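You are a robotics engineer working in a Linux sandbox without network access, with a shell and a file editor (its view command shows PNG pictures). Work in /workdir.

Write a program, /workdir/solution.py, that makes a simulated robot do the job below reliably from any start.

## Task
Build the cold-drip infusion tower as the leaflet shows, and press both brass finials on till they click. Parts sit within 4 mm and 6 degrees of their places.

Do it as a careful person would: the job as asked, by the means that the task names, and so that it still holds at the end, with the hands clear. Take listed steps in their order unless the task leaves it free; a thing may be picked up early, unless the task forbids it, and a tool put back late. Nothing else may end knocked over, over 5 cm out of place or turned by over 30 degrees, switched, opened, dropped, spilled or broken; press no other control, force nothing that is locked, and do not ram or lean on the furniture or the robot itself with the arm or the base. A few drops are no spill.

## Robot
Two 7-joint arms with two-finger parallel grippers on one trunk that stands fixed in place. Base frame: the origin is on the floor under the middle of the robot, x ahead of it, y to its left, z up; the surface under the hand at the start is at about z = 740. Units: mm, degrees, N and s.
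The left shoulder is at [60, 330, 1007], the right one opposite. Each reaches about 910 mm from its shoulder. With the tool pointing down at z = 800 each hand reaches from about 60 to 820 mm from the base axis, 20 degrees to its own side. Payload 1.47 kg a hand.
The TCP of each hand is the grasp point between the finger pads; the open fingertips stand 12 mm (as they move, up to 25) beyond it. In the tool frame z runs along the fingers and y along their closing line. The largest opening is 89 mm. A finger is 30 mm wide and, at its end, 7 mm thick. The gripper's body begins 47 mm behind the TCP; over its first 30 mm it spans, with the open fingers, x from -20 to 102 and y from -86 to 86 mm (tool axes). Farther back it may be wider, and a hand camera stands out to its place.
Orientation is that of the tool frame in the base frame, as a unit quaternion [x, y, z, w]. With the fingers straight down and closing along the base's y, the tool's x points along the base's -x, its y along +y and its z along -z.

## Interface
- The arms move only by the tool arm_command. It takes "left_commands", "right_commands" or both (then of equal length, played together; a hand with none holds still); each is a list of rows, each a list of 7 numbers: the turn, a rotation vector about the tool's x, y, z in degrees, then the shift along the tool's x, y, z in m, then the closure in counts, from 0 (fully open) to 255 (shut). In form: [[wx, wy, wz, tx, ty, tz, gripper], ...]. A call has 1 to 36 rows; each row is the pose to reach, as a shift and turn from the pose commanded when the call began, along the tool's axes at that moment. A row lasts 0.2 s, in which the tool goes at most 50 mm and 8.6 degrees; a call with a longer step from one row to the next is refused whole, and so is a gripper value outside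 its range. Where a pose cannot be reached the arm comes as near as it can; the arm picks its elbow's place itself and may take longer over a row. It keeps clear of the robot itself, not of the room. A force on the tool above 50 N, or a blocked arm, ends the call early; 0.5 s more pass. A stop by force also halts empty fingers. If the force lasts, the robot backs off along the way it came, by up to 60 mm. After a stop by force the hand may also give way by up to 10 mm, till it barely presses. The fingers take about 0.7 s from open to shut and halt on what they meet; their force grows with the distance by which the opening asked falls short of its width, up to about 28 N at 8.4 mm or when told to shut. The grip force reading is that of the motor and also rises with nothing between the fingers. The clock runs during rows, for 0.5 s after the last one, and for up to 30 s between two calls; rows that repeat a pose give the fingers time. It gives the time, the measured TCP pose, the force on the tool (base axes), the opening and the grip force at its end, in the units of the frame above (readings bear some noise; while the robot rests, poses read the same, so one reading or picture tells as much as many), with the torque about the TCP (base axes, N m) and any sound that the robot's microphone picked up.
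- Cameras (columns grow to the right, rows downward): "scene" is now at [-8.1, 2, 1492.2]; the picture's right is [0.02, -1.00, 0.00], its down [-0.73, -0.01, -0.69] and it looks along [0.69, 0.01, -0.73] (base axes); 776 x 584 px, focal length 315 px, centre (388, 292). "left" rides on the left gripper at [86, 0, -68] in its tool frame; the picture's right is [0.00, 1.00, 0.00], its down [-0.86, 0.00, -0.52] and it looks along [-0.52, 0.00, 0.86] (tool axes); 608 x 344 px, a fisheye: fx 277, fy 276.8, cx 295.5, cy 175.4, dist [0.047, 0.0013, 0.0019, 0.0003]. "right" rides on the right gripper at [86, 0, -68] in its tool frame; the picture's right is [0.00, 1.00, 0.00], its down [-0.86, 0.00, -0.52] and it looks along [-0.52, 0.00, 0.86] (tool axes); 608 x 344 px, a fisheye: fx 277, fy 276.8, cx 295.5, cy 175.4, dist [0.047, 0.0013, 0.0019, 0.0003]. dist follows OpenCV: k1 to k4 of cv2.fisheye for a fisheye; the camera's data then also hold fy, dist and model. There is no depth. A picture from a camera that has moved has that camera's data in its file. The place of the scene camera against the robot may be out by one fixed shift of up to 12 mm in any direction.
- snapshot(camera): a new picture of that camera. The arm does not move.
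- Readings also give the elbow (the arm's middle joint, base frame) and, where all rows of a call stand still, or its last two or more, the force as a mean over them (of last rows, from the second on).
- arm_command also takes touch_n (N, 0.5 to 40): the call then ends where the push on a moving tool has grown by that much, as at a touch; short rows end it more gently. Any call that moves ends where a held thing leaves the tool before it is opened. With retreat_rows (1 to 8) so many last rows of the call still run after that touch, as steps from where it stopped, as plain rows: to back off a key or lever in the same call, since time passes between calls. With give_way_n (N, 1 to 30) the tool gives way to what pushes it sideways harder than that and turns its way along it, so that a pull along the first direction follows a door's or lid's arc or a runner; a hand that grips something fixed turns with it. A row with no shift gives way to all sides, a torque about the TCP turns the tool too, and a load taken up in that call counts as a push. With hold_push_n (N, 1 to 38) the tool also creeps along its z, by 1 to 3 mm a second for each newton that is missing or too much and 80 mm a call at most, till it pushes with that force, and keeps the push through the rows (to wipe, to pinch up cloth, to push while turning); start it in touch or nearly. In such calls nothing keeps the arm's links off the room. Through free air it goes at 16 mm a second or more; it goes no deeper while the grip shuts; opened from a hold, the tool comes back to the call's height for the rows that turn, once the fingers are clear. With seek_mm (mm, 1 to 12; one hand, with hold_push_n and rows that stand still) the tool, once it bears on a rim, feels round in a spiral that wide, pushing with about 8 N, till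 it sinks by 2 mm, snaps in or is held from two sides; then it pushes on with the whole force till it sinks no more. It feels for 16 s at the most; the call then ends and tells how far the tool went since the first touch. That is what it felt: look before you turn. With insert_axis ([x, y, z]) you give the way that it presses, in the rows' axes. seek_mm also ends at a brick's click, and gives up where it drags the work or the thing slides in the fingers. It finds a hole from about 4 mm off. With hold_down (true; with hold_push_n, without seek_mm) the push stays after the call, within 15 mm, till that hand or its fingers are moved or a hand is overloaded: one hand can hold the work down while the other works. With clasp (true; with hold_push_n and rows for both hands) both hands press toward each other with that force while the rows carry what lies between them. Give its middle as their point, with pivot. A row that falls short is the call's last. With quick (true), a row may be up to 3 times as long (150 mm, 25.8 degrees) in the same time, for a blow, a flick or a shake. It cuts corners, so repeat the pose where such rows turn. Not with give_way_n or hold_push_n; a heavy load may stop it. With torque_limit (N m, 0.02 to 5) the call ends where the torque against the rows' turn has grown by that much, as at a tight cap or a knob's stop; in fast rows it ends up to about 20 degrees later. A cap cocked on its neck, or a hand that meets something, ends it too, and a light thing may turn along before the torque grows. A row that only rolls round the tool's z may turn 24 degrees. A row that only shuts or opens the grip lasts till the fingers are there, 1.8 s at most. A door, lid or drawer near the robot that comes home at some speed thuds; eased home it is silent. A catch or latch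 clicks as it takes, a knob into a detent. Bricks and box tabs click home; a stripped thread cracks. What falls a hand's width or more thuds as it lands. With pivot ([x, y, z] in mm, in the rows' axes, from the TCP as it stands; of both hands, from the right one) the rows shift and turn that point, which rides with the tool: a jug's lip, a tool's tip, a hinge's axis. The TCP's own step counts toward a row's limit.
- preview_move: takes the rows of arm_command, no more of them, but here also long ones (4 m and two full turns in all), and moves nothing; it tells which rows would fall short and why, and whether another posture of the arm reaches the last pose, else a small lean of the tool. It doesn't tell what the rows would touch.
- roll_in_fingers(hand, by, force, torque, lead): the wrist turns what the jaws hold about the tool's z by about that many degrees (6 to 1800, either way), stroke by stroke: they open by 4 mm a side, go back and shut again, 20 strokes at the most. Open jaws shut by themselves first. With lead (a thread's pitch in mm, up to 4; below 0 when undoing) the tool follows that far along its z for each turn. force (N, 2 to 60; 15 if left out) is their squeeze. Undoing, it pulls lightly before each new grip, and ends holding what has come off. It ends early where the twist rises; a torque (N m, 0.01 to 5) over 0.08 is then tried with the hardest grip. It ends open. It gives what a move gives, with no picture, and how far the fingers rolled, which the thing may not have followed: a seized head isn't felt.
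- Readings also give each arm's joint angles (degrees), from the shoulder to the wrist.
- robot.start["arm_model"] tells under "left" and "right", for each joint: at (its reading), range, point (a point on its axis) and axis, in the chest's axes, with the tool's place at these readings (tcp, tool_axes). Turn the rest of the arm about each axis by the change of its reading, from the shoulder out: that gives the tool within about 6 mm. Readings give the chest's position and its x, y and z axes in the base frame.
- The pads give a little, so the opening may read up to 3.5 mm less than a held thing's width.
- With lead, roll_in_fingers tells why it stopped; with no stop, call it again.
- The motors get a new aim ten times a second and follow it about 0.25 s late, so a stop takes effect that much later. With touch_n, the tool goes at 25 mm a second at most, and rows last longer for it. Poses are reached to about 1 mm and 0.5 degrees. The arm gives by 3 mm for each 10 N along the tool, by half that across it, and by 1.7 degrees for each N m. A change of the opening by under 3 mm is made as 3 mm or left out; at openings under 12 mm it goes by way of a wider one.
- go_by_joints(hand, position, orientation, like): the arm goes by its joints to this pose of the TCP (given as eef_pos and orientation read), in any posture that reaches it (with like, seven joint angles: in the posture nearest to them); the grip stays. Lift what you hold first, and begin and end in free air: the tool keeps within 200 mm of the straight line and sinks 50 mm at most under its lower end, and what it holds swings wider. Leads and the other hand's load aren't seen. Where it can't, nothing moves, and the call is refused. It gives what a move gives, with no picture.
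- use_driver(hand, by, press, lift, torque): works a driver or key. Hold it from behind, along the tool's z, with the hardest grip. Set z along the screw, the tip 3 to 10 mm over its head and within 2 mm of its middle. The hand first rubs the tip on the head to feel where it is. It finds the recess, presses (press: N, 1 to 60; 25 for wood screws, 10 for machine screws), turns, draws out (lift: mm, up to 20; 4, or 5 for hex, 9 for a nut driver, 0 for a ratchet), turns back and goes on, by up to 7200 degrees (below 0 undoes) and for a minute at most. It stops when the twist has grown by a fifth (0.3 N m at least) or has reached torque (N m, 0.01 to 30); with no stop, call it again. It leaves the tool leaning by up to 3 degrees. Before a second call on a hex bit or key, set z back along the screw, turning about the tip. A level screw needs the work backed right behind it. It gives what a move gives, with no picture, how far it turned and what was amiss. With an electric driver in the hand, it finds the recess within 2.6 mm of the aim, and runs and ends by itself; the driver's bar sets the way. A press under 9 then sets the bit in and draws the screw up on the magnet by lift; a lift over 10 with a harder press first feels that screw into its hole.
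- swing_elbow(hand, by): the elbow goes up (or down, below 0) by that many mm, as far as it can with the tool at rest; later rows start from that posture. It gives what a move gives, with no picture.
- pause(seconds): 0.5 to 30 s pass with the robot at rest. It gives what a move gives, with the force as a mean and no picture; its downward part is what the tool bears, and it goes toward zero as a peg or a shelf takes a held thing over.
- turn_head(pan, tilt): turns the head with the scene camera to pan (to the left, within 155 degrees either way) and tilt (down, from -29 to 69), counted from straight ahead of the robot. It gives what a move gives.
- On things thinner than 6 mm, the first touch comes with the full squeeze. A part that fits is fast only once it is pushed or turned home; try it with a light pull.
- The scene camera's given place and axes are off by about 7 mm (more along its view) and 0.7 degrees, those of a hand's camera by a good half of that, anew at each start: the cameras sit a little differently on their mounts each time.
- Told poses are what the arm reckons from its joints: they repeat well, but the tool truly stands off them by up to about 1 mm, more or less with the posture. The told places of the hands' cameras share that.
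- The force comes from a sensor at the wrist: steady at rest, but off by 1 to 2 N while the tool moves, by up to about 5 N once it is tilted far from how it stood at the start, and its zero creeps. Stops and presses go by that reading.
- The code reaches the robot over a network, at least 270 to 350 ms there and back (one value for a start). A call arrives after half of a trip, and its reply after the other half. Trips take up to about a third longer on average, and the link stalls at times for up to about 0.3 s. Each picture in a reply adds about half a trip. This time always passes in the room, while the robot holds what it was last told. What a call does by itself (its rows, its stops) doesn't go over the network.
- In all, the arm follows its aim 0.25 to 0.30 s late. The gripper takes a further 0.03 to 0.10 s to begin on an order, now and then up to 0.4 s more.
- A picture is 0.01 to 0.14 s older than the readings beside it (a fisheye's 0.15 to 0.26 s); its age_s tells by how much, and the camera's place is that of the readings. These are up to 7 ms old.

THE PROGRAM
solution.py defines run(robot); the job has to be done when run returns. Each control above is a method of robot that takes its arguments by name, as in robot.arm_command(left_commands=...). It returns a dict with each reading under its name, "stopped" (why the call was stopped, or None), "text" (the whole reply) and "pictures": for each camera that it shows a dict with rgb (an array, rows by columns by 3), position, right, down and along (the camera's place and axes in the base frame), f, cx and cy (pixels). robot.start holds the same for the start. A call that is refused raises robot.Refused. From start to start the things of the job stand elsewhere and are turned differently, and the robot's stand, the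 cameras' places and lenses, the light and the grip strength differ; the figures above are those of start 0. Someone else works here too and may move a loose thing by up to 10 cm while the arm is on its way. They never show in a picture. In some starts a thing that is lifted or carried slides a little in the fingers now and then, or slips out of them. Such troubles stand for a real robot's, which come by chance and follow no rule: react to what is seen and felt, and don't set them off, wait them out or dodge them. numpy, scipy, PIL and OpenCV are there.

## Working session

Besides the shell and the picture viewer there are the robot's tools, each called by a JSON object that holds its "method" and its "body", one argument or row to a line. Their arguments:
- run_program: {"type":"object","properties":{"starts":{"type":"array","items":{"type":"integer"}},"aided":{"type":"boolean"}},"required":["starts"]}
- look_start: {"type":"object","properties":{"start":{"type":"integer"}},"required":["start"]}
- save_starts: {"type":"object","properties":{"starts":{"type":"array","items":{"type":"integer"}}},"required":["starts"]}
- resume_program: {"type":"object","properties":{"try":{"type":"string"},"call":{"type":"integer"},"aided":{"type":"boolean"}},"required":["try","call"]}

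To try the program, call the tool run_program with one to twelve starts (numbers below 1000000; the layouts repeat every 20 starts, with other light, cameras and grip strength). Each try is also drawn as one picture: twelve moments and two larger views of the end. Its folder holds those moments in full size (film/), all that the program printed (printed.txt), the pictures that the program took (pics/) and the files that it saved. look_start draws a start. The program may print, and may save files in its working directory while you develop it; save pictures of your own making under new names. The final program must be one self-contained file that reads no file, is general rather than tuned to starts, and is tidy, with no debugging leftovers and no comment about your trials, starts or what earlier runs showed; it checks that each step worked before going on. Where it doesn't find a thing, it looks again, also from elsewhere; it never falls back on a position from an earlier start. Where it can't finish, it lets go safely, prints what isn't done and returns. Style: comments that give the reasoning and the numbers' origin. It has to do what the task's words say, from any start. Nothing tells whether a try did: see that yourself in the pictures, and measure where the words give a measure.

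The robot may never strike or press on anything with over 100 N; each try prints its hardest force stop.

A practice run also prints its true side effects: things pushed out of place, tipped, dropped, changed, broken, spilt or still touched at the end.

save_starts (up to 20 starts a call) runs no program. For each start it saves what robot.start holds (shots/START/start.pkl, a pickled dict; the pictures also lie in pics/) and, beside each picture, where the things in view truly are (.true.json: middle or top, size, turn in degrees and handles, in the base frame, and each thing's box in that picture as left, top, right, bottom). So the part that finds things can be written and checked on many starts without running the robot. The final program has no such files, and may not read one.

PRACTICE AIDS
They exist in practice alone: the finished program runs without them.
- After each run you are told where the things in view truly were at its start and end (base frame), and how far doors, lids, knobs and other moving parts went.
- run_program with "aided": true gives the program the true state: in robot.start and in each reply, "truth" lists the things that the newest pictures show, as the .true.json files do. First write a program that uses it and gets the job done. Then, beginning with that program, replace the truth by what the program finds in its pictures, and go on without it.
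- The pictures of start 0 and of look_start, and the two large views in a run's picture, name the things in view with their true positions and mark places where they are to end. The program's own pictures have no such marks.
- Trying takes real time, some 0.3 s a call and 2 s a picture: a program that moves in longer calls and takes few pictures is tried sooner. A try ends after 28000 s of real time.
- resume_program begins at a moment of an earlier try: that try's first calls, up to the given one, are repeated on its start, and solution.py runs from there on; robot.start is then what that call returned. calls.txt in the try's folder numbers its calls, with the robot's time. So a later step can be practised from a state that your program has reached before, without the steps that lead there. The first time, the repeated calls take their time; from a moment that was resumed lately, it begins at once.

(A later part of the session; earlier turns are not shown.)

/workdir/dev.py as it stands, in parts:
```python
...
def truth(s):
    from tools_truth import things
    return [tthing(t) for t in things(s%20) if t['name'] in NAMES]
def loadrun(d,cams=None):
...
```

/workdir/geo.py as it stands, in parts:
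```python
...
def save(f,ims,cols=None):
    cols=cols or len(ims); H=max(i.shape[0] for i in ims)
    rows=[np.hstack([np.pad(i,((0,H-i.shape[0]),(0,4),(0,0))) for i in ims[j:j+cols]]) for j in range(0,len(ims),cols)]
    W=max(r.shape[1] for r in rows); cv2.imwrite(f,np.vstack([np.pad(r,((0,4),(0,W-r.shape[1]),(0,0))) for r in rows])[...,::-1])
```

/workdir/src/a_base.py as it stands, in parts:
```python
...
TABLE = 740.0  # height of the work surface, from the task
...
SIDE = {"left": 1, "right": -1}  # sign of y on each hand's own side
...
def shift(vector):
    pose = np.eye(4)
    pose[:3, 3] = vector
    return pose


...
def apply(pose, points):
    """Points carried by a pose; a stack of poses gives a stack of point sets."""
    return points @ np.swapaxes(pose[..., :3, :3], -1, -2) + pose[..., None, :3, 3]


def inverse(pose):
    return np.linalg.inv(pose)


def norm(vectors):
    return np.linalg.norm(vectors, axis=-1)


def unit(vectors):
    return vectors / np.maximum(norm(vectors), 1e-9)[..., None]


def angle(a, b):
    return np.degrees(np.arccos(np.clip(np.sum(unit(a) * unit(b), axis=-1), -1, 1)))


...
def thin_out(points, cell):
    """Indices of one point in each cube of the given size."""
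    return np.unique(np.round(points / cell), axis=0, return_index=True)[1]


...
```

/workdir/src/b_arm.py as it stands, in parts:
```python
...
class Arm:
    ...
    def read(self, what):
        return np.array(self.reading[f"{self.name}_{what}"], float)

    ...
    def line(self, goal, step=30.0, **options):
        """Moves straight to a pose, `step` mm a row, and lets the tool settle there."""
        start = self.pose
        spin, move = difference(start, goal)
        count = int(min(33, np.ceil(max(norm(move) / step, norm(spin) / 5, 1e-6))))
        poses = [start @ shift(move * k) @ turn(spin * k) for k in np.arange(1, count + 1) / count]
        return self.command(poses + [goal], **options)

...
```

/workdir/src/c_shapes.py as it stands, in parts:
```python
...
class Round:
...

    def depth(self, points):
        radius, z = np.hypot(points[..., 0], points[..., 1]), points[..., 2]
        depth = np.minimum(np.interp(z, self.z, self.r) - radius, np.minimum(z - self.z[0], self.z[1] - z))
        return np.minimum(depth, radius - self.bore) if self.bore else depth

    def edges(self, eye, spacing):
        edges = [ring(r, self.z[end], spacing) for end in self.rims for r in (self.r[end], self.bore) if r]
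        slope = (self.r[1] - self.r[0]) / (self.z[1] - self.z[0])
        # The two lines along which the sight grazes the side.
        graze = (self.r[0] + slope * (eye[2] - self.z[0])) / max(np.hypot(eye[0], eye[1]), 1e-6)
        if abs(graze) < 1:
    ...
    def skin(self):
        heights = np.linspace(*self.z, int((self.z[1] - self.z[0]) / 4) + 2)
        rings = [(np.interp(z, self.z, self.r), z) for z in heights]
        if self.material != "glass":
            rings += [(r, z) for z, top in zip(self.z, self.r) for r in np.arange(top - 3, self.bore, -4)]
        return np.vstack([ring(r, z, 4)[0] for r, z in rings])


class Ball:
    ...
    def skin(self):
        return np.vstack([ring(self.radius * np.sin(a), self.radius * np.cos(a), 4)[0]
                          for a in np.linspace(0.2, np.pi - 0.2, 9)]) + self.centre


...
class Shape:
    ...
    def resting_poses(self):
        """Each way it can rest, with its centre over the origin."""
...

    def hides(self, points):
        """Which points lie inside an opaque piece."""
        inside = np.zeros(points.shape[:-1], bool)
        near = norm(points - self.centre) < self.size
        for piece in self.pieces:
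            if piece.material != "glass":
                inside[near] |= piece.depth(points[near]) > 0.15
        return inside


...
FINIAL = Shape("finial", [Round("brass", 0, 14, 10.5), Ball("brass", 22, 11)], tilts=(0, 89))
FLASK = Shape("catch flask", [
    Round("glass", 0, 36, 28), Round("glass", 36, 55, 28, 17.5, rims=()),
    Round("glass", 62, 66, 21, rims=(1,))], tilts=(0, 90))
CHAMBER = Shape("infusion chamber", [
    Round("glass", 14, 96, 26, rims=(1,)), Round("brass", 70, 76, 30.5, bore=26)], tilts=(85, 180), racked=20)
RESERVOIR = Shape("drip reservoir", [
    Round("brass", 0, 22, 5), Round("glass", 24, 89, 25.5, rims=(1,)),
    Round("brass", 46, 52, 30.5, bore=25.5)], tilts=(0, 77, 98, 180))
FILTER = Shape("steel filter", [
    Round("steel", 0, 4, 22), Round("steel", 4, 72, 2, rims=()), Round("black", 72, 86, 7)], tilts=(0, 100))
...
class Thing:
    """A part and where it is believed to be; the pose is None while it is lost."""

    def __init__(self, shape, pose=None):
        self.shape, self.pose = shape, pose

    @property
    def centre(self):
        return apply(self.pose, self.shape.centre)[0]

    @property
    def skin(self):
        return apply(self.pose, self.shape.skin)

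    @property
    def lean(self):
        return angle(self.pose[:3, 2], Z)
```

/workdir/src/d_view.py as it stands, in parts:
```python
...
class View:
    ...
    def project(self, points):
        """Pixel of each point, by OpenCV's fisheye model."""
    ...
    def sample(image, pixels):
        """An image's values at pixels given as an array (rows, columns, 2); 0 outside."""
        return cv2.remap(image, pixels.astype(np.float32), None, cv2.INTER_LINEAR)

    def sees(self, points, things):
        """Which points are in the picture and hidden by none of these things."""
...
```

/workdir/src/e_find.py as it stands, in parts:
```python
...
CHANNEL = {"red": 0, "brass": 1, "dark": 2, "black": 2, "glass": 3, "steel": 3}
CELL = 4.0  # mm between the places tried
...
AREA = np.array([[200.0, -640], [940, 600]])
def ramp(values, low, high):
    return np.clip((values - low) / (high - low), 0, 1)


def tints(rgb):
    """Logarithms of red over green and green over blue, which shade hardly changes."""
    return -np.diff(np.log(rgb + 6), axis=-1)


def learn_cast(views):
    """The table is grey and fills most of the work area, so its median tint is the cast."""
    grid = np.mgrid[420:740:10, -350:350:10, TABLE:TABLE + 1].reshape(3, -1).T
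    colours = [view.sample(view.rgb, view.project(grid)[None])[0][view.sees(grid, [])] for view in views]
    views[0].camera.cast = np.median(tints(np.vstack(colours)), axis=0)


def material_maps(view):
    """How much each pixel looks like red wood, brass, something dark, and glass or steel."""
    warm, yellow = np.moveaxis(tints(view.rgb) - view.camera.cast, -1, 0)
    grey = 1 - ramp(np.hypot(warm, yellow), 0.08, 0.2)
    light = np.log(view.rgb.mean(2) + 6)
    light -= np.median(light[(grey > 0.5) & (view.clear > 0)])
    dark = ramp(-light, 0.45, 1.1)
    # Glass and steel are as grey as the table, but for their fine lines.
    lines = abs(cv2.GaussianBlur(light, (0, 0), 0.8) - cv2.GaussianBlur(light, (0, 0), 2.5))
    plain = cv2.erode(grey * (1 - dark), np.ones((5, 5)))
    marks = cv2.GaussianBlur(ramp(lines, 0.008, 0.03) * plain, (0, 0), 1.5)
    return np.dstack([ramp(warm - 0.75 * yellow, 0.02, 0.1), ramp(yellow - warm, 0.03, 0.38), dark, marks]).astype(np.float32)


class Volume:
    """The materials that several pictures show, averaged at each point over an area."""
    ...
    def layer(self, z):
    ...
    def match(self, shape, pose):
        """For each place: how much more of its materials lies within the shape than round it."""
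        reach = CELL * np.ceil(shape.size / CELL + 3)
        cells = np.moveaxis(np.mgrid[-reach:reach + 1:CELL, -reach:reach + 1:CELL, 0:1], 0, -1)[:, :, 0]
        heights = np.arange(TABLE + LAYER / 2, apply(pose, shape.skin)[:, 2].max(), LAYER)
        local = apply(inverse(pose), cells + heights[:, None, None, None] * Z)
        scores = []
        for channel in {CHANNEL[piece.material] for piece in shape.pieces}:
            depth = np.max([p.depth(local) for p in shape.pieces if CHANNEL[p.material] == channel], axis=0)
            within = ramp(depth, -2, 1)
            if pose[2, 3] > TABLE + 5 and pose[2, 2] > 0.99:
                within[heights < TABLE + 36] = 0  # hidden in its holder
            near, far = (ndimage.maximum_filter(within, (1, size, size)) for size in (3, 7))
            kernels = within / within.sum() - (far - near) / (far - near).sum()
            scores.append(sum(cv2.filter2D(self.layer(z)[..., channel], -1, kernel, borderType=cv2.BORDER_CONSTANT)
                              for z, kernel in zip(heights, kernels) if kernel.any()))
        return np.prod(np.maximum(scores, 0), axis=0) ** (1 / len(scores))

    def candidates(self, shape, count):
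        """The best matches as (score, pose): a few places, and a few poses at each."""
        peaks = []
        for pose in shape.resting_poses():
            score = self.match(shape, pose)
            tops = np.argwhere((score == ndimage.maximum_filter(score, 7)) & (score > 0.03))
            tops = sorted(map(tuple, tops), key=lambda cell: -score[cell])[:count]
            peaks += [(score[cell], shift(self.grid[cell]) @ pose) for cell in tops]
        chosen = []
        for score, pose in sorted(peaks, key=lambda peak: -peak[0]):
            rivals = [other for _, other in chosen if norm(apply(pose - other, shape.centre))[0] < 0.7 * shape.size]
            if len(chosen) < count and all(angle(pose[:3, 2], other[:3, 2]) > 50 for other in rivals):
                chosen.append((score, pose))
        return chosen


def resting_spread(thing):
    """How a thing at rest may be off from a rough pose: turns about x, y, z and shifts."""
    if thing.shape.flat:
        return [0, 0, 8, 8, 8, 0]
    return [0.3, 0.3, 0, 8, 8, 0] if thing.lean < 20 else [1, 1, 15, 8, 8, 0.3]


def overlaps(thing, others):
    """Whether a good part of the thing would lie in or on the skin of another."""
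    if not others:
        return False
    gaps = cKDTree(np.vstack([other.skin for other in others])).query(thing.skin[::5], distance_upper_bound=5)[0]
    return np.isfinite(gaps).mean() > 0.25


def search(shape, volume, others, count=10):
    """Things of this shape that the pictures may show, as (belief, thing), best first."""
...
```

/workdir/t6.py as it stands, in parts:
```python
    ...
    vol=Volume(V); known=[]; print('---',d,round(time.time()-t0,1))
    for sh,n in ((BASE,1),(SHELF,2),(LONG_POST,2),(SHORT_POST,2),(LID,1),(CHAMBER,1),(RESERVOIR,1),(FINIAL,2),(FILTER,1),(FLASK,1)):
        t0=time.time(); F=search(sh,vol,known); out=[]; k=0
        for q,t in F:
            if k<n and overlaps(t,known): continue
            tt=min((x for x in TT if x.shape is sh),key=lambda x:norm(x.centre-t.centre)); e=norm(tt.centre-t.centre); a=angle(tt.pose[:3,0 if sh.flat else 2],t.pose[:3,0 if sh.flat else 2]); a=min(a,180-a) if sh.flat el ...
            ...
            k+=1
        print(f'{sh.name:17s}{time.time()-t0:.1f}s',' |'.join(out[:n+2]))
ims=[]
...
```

View /workdir/v/a.png

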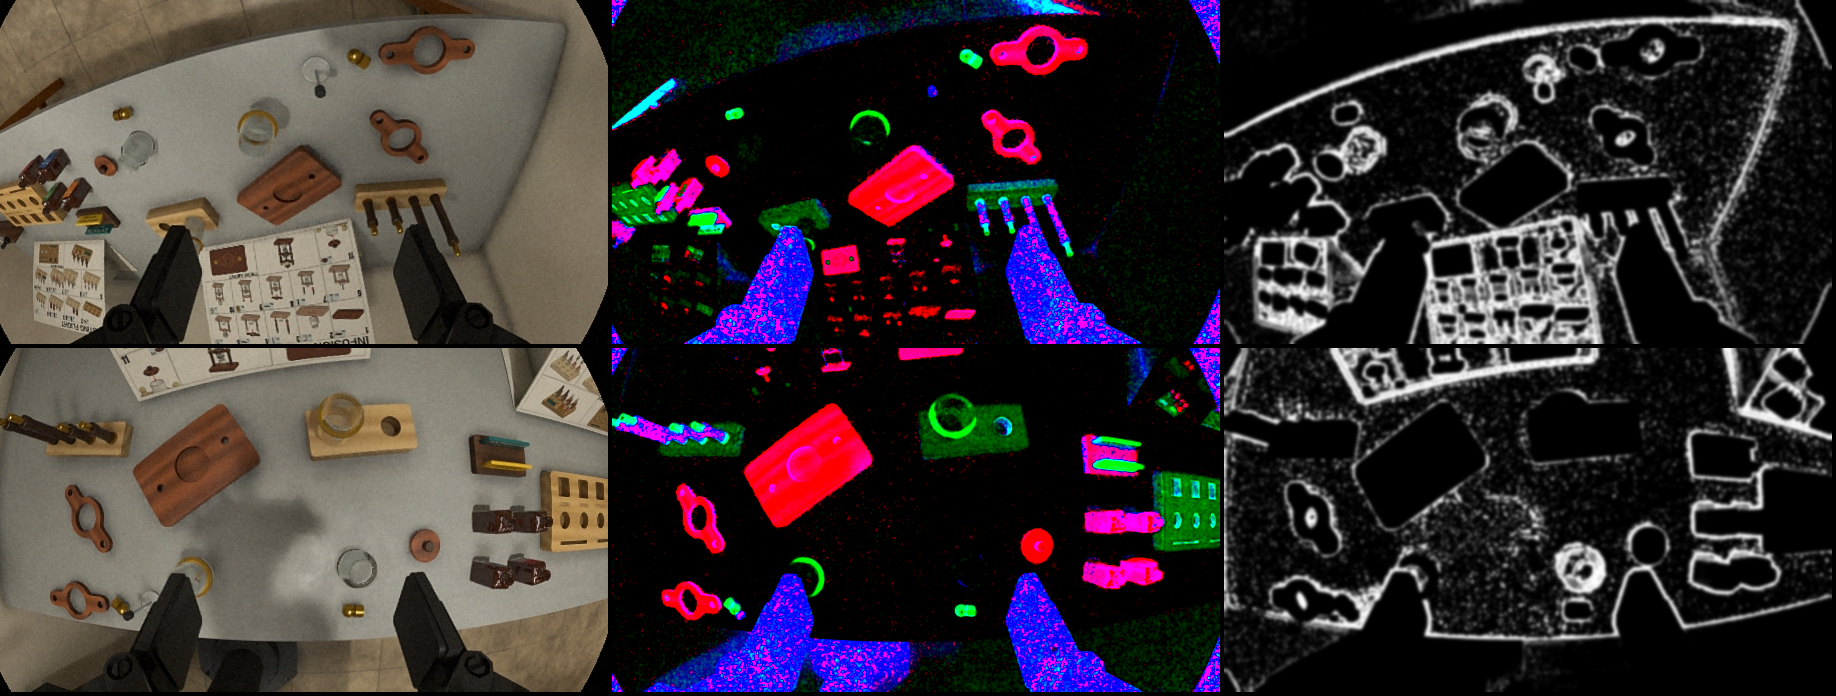

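```bash
cd /workdir && python3 - <<'E'
s=open('src/e_find.py').read()
s=s.replace('''    plain = cv2.erode(grey * (1 - dark), np.ones((5, 5)))
''','''    # Paper has such lines too, but is warmer; near coloured things the lines are theirs.
    plain = cv2.erode(grey * (1 - dark), np.ones((7, 7))) * ramp(-cv2.GaussianBlur(warm, (0, 0), 3), -0.035, -0.01)
''')
s=s.replace('''        for channel in {CHANNEL[piece.material] for piece in shape.pieces}:
            depth = np.max([p.depth(local) for p in shape.pieces if CHANNEL[p.material] == channel], axis=0)
''','''        pieces = [piece for piece in shape.pieces if piece.material != "glass"] or shape.pieces
        for channel in {CHANNEL[piece.material] for piece in pieces}:
            depth = np.max([p.depth(local) for p in pieces if CHANNEL[p.material] == channel], axis=0)
''')
s=s.replace("< 0.7 * shape.size]","< 30]")
open('src/e_find.py','w').write(s)
E
python3 t6.py runs/013_start{21,35,36,37} | grep -v "^base\|^ring\|^wooden\|^finial"
```

```text
--- runs/013_start21 2.2
long post        4.2s *0.49(0.59,0.63) e1.7 a0 |*0.46(0.55,0.62) e1.3 a0 | 0.15(0.24,0.30) e843.9 a92 | 0.14(0.25,0.29) e846.0 a91
short post       1.6s *0.44(0.63,0.55) e1.5 a0 |*0.42(0.60,0.55) e1.5 a0 | 0.23(0.36,0.38) e117.1 a0 | 0.13(0.25,0.26) e809.7 a91
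infusion chamber 1.7s *0.36(0.47,0.53) e2.4 a1 | 0.25(0.39,0.40) e388.1 a84 | 0.22(0.43,0.34) e345.6 a86
drip reservoir   2.5s *0.22(0.36,0.37) e289.3 a98 | 0.21(0.36,0.35) e252.4 a97 | 0.19(0.37,0.32) e277.8 a77
steel filter     1.5s *0.40(0.33,0.70) e0.7 a0 | 0.09(0.23,0.18) e655.9 a99 | 0.08(0.19,0.19) e789.7 a100
catch flask      1.6s *0.11(0.25,0.22) e487.5 a89 | 0.10(0.24,0.21) e459.0 a90 | 0.08(0.28,0.16) e456.1 a90
--- runs/013_start35 2.0
long post        3.9s *0.46(0.56,0.62) e0.3 a0 |*0.45(0.58,0.58) e0.3 a0 | 0.18(0.27,0.34) e99.6 a0 | 0.14(0.20,0.32) e50.9 a1
short post       1.4s *0.46(0.58,0.60) e0.3 a0 |*0.44(0.59,0.58) e0.3 a0 | 0.16(0.31,0.29) e838.4 a90 | 0.12(0.28,0.22) e722.5 a0
infusion chamber 1.5s *0.39(0.45,0.59) e1.0 a0 | 0.24(0.39,0.38) e336.4 a87 | 0.23(0.43,0.36) e334.2 a83
drip reservoir   2.2s *0.23(0.28,0.44) e0.5 a3 | 0.20(0.36,0.33) e134.7 a94 | 0.19(0.27,0.37) e138.7 a96
steel filter     1.4s *0.40(0.31,0.71) e0.7 a0 | 0.18(0.21,0.39) e320.9 a104 | 0.17(0.23,0.35) e362.4 a104
catch flask      1.6s *0.08(0.39,0.13) e155.7 a0 | 0.08(0.33,0.14) e148.3 a91 | 0.06(0.36,0.10) e149.7 a89
--- runs/013_start36 1.8
long post        4.1s *0.45(0.57,0.60) e1.8 a0 |*0.41(0.55,0.55) e1.6 a0 | 0.19(0.24,0.38) e47.2 a2 | 0.12(0.21,0.26) e790.9 a90
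short post       1.4s *0.39(0.56,0.52) e1.9 a0 |*0.37(0.52,0.52) e1.3 a0 | 0.16(0.30,0.30) e761.1 a90 | 0.12(0.33,0.21) e655.5 a0
infusion chamber 1.4s *0.40(0.49,0.57) e1.2 a0 | 0.23(0.43,0.36) e338.4 a83 | 0.23(0.37,0.38) e341.2 a87
drip reservoir   2.4s *0.31(0.33,0.54) e0.5 a0 | 0.19(0.25,0.38) e519.8 a96 | 0.19(0.35,0.31) e519.5 a93
steel filter     1.5s *0.40(0.34,0.69) e2.1 a0 | 0.14(0.24,0.28) e530.6 a96 | 0.10(0.21,0.23) e289.0 a101
catch flask      1.6s *0.07(0.37,0.11) e324.1 a0 | 0.05(0.29,0.08) e316.3 a89 | 0.04(0.32,0.08) e323.9 a89
--- runs/013_start37 2.0
long post        4.2s *0.46(0.59,0.60) e0.3 a0 |*0.45(0.58,0.59) e0.5 a0 | 0.13(0.20,0.30) e836.2 a92 | 0.12(0.22,0.26) e779.8 a90
short post       1.5s *0.36(0.58,0.48) e0.7 a0 |*0.35(0.60,0.45) e0.6 a0 | 0.10(0.26,0.20) e646.0 a89 | 0.10(0.26,0.19) e747.1 a0
infusion chamber 1.5s *0.28(0.39,0.45) e1.8 a0 | 0.16(0.34,0.28) e332.9 a84 | 0.14(0.34,0.25) e302.4 a84
drip reservoir   2.4s *0.28(0.30,0.51) e0.1 a1 | 0.20(0.26,0.39) e572.9 a76 | 0.16(0.33,0.29) e591.7 a76
steel filter     1.5s *0.33(0.30,0.60) e2.1 a1 | 0.11(0.24,0.22) e665.0 a99 | 0.09(0.21,0.20) e646.3 a101
catch flask      1.6s *0.07(0.35,0.11) e356.1 a0 | 0.05(0.19,0.12) e389.2 a90 | 0.04(0.20,0.09) e384.1 a90
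```

```bash
cd /workdir && cat > t7.py <<'E'
exec(open('dev.py').read())
ims=[]
for d in sys.argv[1:]:
    s=int(d.split('start')[1]); V,cams=loadrun(d); V=V[:14]; TT=truth(s)
    for h in SIDE:
        vs=[v for v in V if v.hand==h]; learn_cast(vs); fit(Thing(BASE,[t for t in TT if t.shape is BASE][0].pose),vs,[0,0,5,10,10,0],reach=6,calibrate=True)
    vol=Volume(V)
    for sh in (FLASK,RESERVOIR):
        t=[t for t in TT if t.shape is sh][0]; m=vol.match(sh,sh.resting_poses()[0]); c=((t.centre[:2]-AREA[0])/CELL).round().astype(int)
        print(s,sh.name,m[c[0]-1:c[0]+2,c[1]-1:c[1]+2].max(),m.max())
        im=(np.clip(m/.4,0,1)*255).astype('u1')[...,None].repeat(3,2); cv2.circle(im,(int(c[1]),int(c[0])),9,(255,0,0)); ims.append(im[::-1,::-1])
        if sh is FLASK: ims.append((vol.layer(TABLE+33)[::-1,::-1,3:]*255).astype('u1').repeat(3,2))
save('v/a.png',ims,6)
E
python3 t7.py runs/013_start{21,35,36,37}
```

```text
21 catch flask 0.10225765 0.2614747
21 drip reservoir 0.21059383 0.21059383
35 catch flask 0.018110666 0.38807788
35 drip reservoir 0.017826341 0.21795708
36 catch flask 0.037859954 0.3743256
36 drip reservoir 0.33264306 0.33264306
37 catch flask 0.031300887 0.34893632
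37 drip reservoir 0.29589966 0.29589966
```

View /workdir/v/a.png

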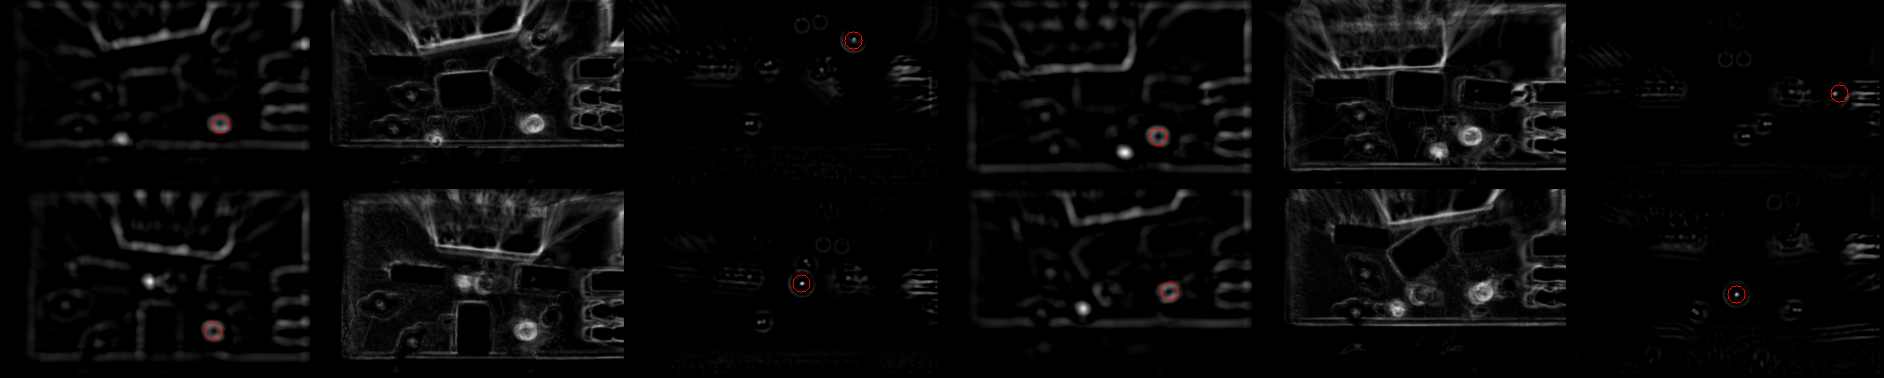

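```bash
cd /workdir && python3 - <<'E'
s=open('src/c_shapes.py').read()
s=s.replace('''    def hides(self, points):''','''    def depth(self, points):
        return np.max([piece.depth(points) for piece in self.pieces], axis=0)

    def hides(self, points):''')
s=s.replace('''    @property
    def lean(self):''','''    def depth(self, points):
        return self.shape.depth(apply(inverse(self.pose), points))

    def overlaps(self, other):
        """Whether the two would have to share some room."""
        return (norm(self.centre - other.centre) < self.shape.size + other.shape.size
                and max((a.depth(b.skin[::4]) > 1.5).mean() for a, b in ((self, other), (other, self))) > 0.04)

    @property
    def lean(self):''')
open('src/c_shapes.py','w').write(s)
s=open('src/e_find.py').read()
s=s.replace("reach = CELL * np.ceil(shape.size / CELL + 3)","reach = CELL * np.ceil(shape.size / CELL + 5)")
s=s.replace('''            within = ramp(depth, -2, 1)
''','''            # Lines spread beyond the body that draws them.
            within = ramp(depth + (7 if channel == CHANNEL["glass"] else 0), -2, 1)
''')
a=s.index("    def candidates"); b=s.index("def resting_spread")
s=s[:a]+'''    def candidates(self, shape, others, count):
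        """The best matches clear of other things, as (score, thing); some share a place."""
        peaks = []
        for pose in shape.resting_poses():
            score = self.match(shape, pose)
            tops = np.argwhere((score == ndimage.maximum_filter(score, 7)) & (score > 0.05))
            tops = sorted(map(tuple, tops), key=lambda cell: -score[cell])[:count]
            peaks += [(score[cell], Thing(shape, shift(self.grid[cell]) @ pose)) for cell in tops]
        chosen = []
        # Most things stand as they were laid out, so upright matches are tried first.
        for score, thing in sorted(peaks, key=lambda peak: -peak[0] * (1.5 if peak[1].lean < 20 else 1)):
            repeats = any(norm(thing.centre - other.centre) < 30 and angle(thing.pose[:3, 2], other.pose[:3, 2]) < 19
                          for _, other in chosen)
            if not repeats and not any(map(thing.overlaps, others)):
                chosen.append((score, thing))
                if len(chosen) == count:
                    break
        return chosen


'''+s[b:]
a=s.index("def overlaps"); 
s=s[:a]+'''def search(shape, volume, others, count=16):
    """Things of this shape that the pictures may show, as (belief, thing), best first."""
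    found = []
    for colour, thing in volume.candidates(shape, others, count):
        views = [view for view in volume.views if view.sees(thing.skin[::20], []).mean() > 0.5]
        views = sorted(views, key=lambda view: norm(view.eye - thing.centre))[:6]
        if views:
            edges = fit(thing, views, resting_spread(thing), others, reach=4)
            thing.note = (colour, edges)
            found.append((np.sqrt(colour) * edges, thing))
    return sorted(found, key=lambda pair: -pair[0])

'''
open('src/e_find.py','w').write(s)
s=open('t6.py').read().replace("overlaps(t,known)","any(map(t.overlaps,known))").replace("(FILTER,1),(FLASK,1)","(FLASK,1)").replace("(CHAMBER,1),(RESERVOIR,1),(FINIAL,2)","(FINIAL,2),(FILTER,1),(CHAMBER,1),(RESERVOIR,1)")
s=s.replace("            tt=min","            if k>=n and any(map(t.overlaps,known)): continue\n            tt=min").replace("out[:n+2]","out[:n+1]")
open('t6.py','w').write(s)
E
python3 t6.py runs/013_start{21,35,36,37} | grep -v "^base\|^ring\|^wooden"
```

```text
--- runs/013_start21 2.1
long post        4.8s *0.49(0.59,0.63) e1.7 a0 |*0.46(0.55,0.62) e1.3 a0 | 0.15(0.24,0.30) e843.9 a92
short post       1.9s *0.44(0.63,0.55) e1.5 a0 |*0.42(0.60,0.55) e1.5 a0 | 0.23(0.36,0.38) e117.1 a0
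finial           1.2s *0.55(0.78,0.62) e1.5 a1 |*0.55(0.77,0.63) e1.4 a1 | 0.20(0.49,0.28) e559.0 a89
steel filter     1.8s *0.38(0.30,0.70) e0.7 a0 | 0.09(0.20,0.21) e819.6 a103
infusion chamber 2.1s *0.36(0.47,0.53) e2.4 a1 | 0.25(0.39,0.40) e388.1 a84
drip reservoir   2.8s *0.22(0.36,0.37) e289.3 a98 | 0.20(0.21,0.44) e2.4 a0
catch flask      2.0s *0.24(0.27,0.45) e1.9 a0 | 0.04(0.21,0.09) e464.0 a0
--- runs/013_start35 2.0
long post        4.6s *0.46(0.56,0.62) e0.3 a0 |*0.45(0.58,0.58) e0.3 a0 | 0.18(0.27,0.34) e99.6 a0
short post       1.9s *0.46(0.58,0.60) e0.3 a0 |*0.44(0.59,0.58) e0.3 a0 | 0.16(0.31,0.29) e838.4 a90
finial           1.2s *0.55(0.77,0.63) e0.4 a1 |*0.53(0.77,0.61) e0.6 a0 | 0.17(0.52,0.24) e464.8 a89
steel filter     1.9s *0.44(0.38,0.71) e0.7 a0 | 0.12(0.19,0.28) e38.4 a103
infusion chamber 2.0s *0.39(0.45,0.59) e1.0 a0 | 0.24(0.39,0.38) e336.4 a87
drip reservoir   2.9s *0.23(0.28,0.44) e0.5 a3 | 0.22(0.26,0.44) e0.5 a3
catch flask      2.1s *0.20(0.23,0.41) e0.8 a0
--- runs/013_start36 1.8
long post        4.2s *0.45(0.57,0.60) e1.8 a0 |*0.41(0.55,0.55) e1.6 a0 | 0.19(0.24,0.38) e47.2 a2
short post       1.9s *0.39(0.56,0.52) e1.9 a0 |*0.37(0.52,0.52) e1.3 a0 | 0.16(0.30,0.30) e761.1 a90
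finial           1.4s *0.47(0.78,0.53) e0.6 a0 |*0.45(0.62,0.58) e0.6 a1 | 0.19(0.50,0.27) e532.2 a89
steel filter     2.0s *0.40(0.32,0.69) e2.1 a0 | 0.12(0.17,0.28) e530.6 a96
infusion chamber 2.0s *0.40(0.49,0.57) e1.2 a0 | 0.23(0.43,0.36) e338.4 a83
drip reservoir   3.0s *0.31(0.33,0.54) e0.5 a0 | 0.19(0.25,0.38) e519.8 a96
catch flask      2.2s *0.21(0.23,0.43) e0.7 a0
--- runs/013_start37 1.9
long post        3.6s *0.46(0.59,0.60) e0.3 a0 |*0.45(0.58,0.59) e0.5 a0 | 0.13(0.20,0.30) e836.2 a92
short post       1.7s *0.36(0.58,0.48) e0.7 a0 |*0.35(0.60,0.45) e0.6 a0 | 0.10(0.25,0.21) e780.7 a0
finial           1.3s *0.49(0.73,0.58) e1.5 a0 |*0.45(0.72,0.53) e2.3 a0 | 0.16(0.47,0.23) e362.3 a89
steel filter     2.1s *0.34(0.32,0.60) e2.1 a1 | 0.09(0.17,0.22) e664.8 a99
infusion chamber 2.0s *0.28(0.39,0.45) e1.8 a0 | 0.16(0.34,0.28) e332.9 a84
drip reservoir   3.1s *0.28(0.30,0.51) e0.1 a1 | 0.20(0.26,0.39) e572.9 a76
catch flask      2.1s *0.22(0.23,0.46) e1.9 a0
```

```bash
cd /workdir
python3 - <<'E'
s=open('src/e_find.py').read()
s=s.replace('''            thing.note = (colour, edges)
            found.append((np.sqrt(colour) * edges, thing))
''','''            thing.note = (colour, edges)
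            found.append((np.sqrt(colour) * edges * volume.clearness(thing) * (1 if thing.lean < 20 else 0.8), thing))
''')
s=s.replace('''    def candidates(self''','''    def clearness(self, thing):
        """1, or less where the thing's glass should be but the pictures show wood or black."""
        glass = thing.skin[thing.shape.materials == "glass"]
        if not len(glass):
            return 1.0
        murk = [view.sample(maps, view.project(glass)[None])[0][view.sees(glass, [])][:, [0, 2]].max(1)
                for view, maps in zip(self.views, self.maps)]
        return (1 - np.concatenate([*murk, [0]]).mean()) ** 2

    def candidates(self''')
s+='''
def stereo(a, b):
    """Points on whatever stands on the table, from two pictures taken side by side."""
    across = unit(b.eye - a.eye)
    ahead = unit(a.pose[:3, 2] - across * (a.pose[:3, 2] @ across))
    # Both are redrawn so that a point shows in the same row: columns are angles along the baseline.
    step, disparities = 1 / a.picture["f"], 112
    pitch, sweep = np.mgrid[-0.8:0.8:step, -1.12 - disparities * step:1.12:step]
    rays = (np.sin(sweep)[..., None] * across + np.cos(sweep)[..., None]
            * (np.cos(pitch)[..., None] * ahead + np.sin(pitch)[..., None] * np.cross(ahead, across)))
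    images, clear = [], []
    for view in (a, b):
        pixels = view.project(view.eye + rays)
        images.append(view.sample(np.log(view.rgb + 20), pixels))
        clear.append(view.sample(view.clear, pixels) > 0)
    matcher = cv2.StereoSGBM_create(0, disparities, 5, 600, 2400, 1, 63, 20, 40, 1)
    disparity = matcher.compute(*(np.clip((image - 3) * 97, 0, 255).astype(np.uint8) for image in images)) / 16
    # Only sharp edges across the baseline are trusted: bare surfaces and shadows mislead.
    sharp = [norm(cv2.Sobel(image, cv2.CV_32F, 1, 0, scale=1 / 8)) > 0.07 for image in images]
    rows, columns = np.nonzero(clear[0] & sharp[0] & (disparity > 15))
    shifts = disparity[rows, columns]
    good = (clear[1] & sharp[1])[rows, (columns - shifts).round().astype(int)]
    ranges = norm(b.eye - a.eye) * np.cos(sweep[rows, columns] - shifts * step) / np.sin(shifts * step)
    points = (a.eye + rays[rows, columns] * ranges[:, None])[good]
    points = points[(points[:, 2] > TABLE + 14) & (points[:, 2] < TABLE + 290) & (points[:, 0] > AREA[0, 0] + 40)]
    # A true surface gives many points close together; mismatches stay alone.
    neighbours = cKDTree(points).query_ball_point(points, 12, return_length=True)
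    return points[neighbours >= 14]


def find_clutter(pairs, things):
    """Points that fill all else on the table, from its top down: holders, leaflets, bottles."""
    points = np.vstack([stereo(a, b) for a, b in pairs])
    points = points[thin_out(points, 4)]
    # The parts have shapes of their own, and must not leave a ghost when they are taken.
    points = points[np.all([thing.depth(points) < -14 for thing in things], axis=0)]
    columns = np.vstack([points - drop * Z for drop in range(0, 290, 8)])
    columns = columns[columns[:, 2] > TABLE]
    return columns[thin_out(columns, 8)]


def find_wall(views):
    """The y at which the grey table meets the wall on its left; far off if it doesn't."""
    strip = np.moveaxis(np.mgrid[480:800:10, 380:900:2, TABLE:TABLE + 1], 0, -1)[:, :, 0]
    colour = [np.where(view.sample(view.clear, view.project(strip)) > 0,
                       np.sum(tints(view.sample(view.rgb, view.project(strip))) - view.camera.cast, -1), np.nan)
              for view in views]
    colour = np.ma.median(np.ma.masked_invalid(np.vstack(colour)), axis=0).filled(1)
    return strip[0, np.flatnonzero(ndimage.median_filter(colour, 15) < 0.1).max(initial=0), 1]

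'''
open('src/e_find.py','w').write(s)
E
cat > t8.py <<'E'
exec(open('dev.py').read())
ims=[]
for d in sys.argv[1:]:
    s=int(d.split('start')[1]); V,cams=loadrun(d); V=V[:14]; TT=truth(s)
    for h in SIDE:
        vs=[v for v in V if v.hand==h]; learn_cast(vs); fit(Thing(BASE,[t for t in TT if t.shape is BASE][0].pose),vs,[0,0,5,10,10,0],reach=6,calibrate=True)
    t0=time.time(); C=find_clutter([(V[i],V[i+1]) for i in (0,4,7,11)],TT); w=find_wall(V[4:7]); print(s,len(C),time.time()-t0,w)
    g=np.moveaxis(np.mgrid[1050:200:-1.7,700:-750:-1.7,740:741],0,-1)[:,:,0]
    I=[np.where(v.sample(v.clear,v.project(g))[...,None]>0,v.sample(v.rgb,v.project(g)),np.nan) for v in (V[4],V[5],V[11],V[12],V[0],V[7],V[2],V[9])]
    im=np.ma.median(np.ma.masked_invalid(np.array(I)),0).filled(0).astype('u1').copy()
    for p in C[np.argsort(C[:,2])]:
        c=cv2.applyColorMap(np.uint8([[np.clip((p[2]-740)*255/290,0,255)]]),cv2.COLORMAP_JET)[0,0][::-1]
        cv2.circle(im,(int((700-p[1])/1.7),int((1050-p[0])/1.7)),1,c.tolist(),-1)
    cv2.line(im,(int((700-w)/1.7),0),(int((700-w)/1.7),600),(255,0,0)); ims.append(im)
save('v/a.png',ims,2)
E
python3 t8.py runs/013_start{21,35,36,37} && python3 t6.py runs/013_start{21,35} | grep "^inf\|^drip\|^catch"
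```

```text
21 15168 1.3082516193389893 546.0
35 16890 1.2428772449493408 498.0
36 18207 1.1839067935943604 498.0
37 12116 1.0899293422698975 496.0
infusion chamber 2.2s *0.35(0.47,0.53) e2.4 a1 | 0.11(0.39,0.40) e388.1 a84
drip reservoir   3.1s *0.19(0.21,0.44) e2.4 a0 | 0.09(0.36,0.37) e289.3 a98
catch flask      2.1s *0.23(0.27,0.45) e1.9 a0 | 0.04(0.21,0.09) e463.6 a0
infusion chamber 2.0s *0.38(0.45,0.59) e1.0 a0 | 0.12(0.39,0.38) e336.4 a87
drip reservoir   2.9s *0.16(0.28,0.44) e0.5 a3 | 0.16(0.26,0.44) e0.5 a3
catch flask      2.1s *0.19(0.23,0.41) e0.8 a0
```

View /workdir/v/a.png

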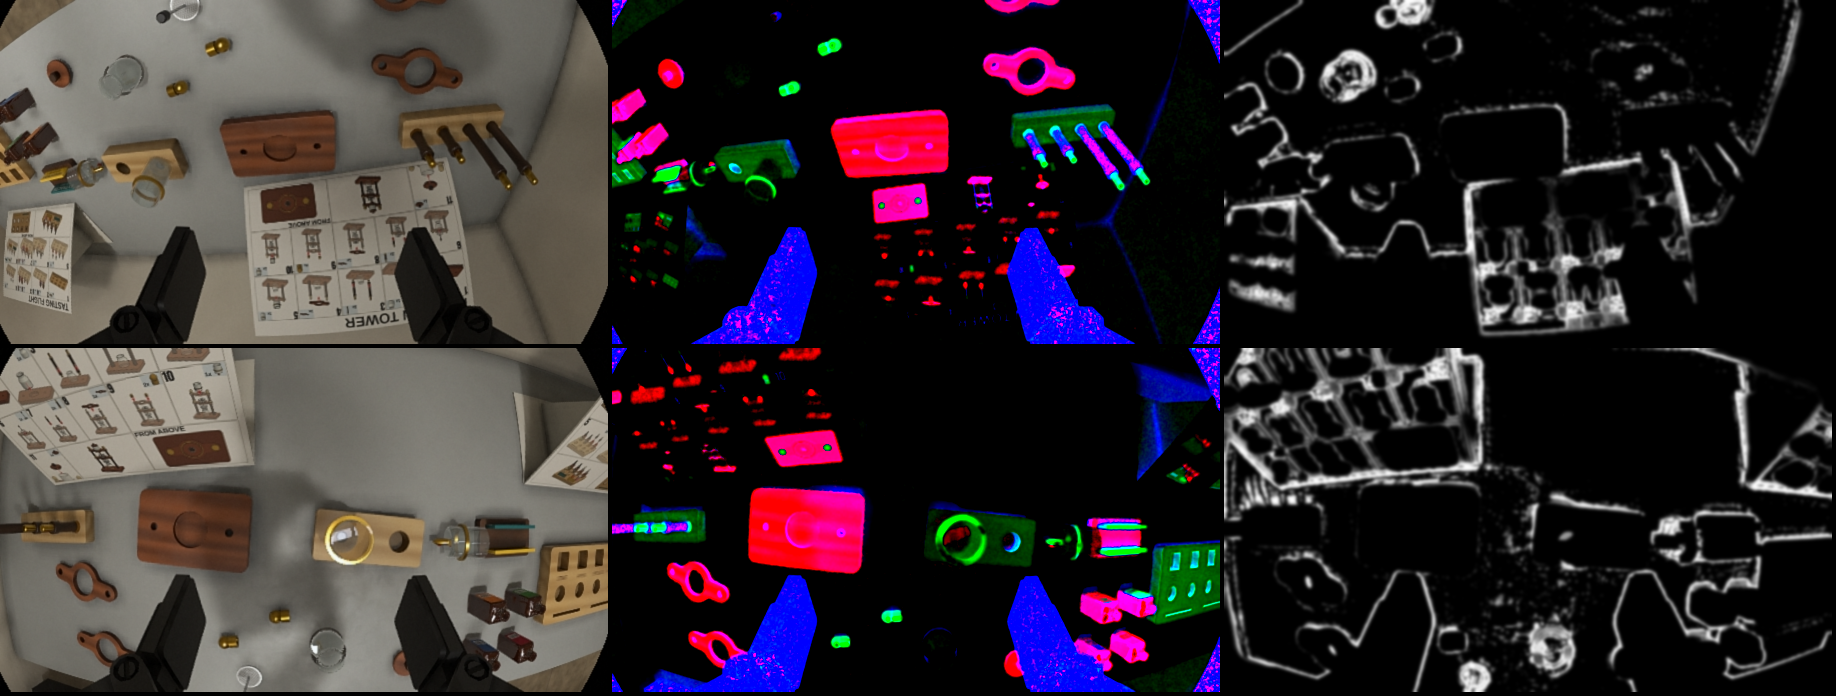

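```bash
cd /workdir && sed -i "s#v/a.png#v/m.png#" t6.py && python3 t8.py runs/013_start{21,35,36,37} >/dev/null
```

```text
(no output)
```

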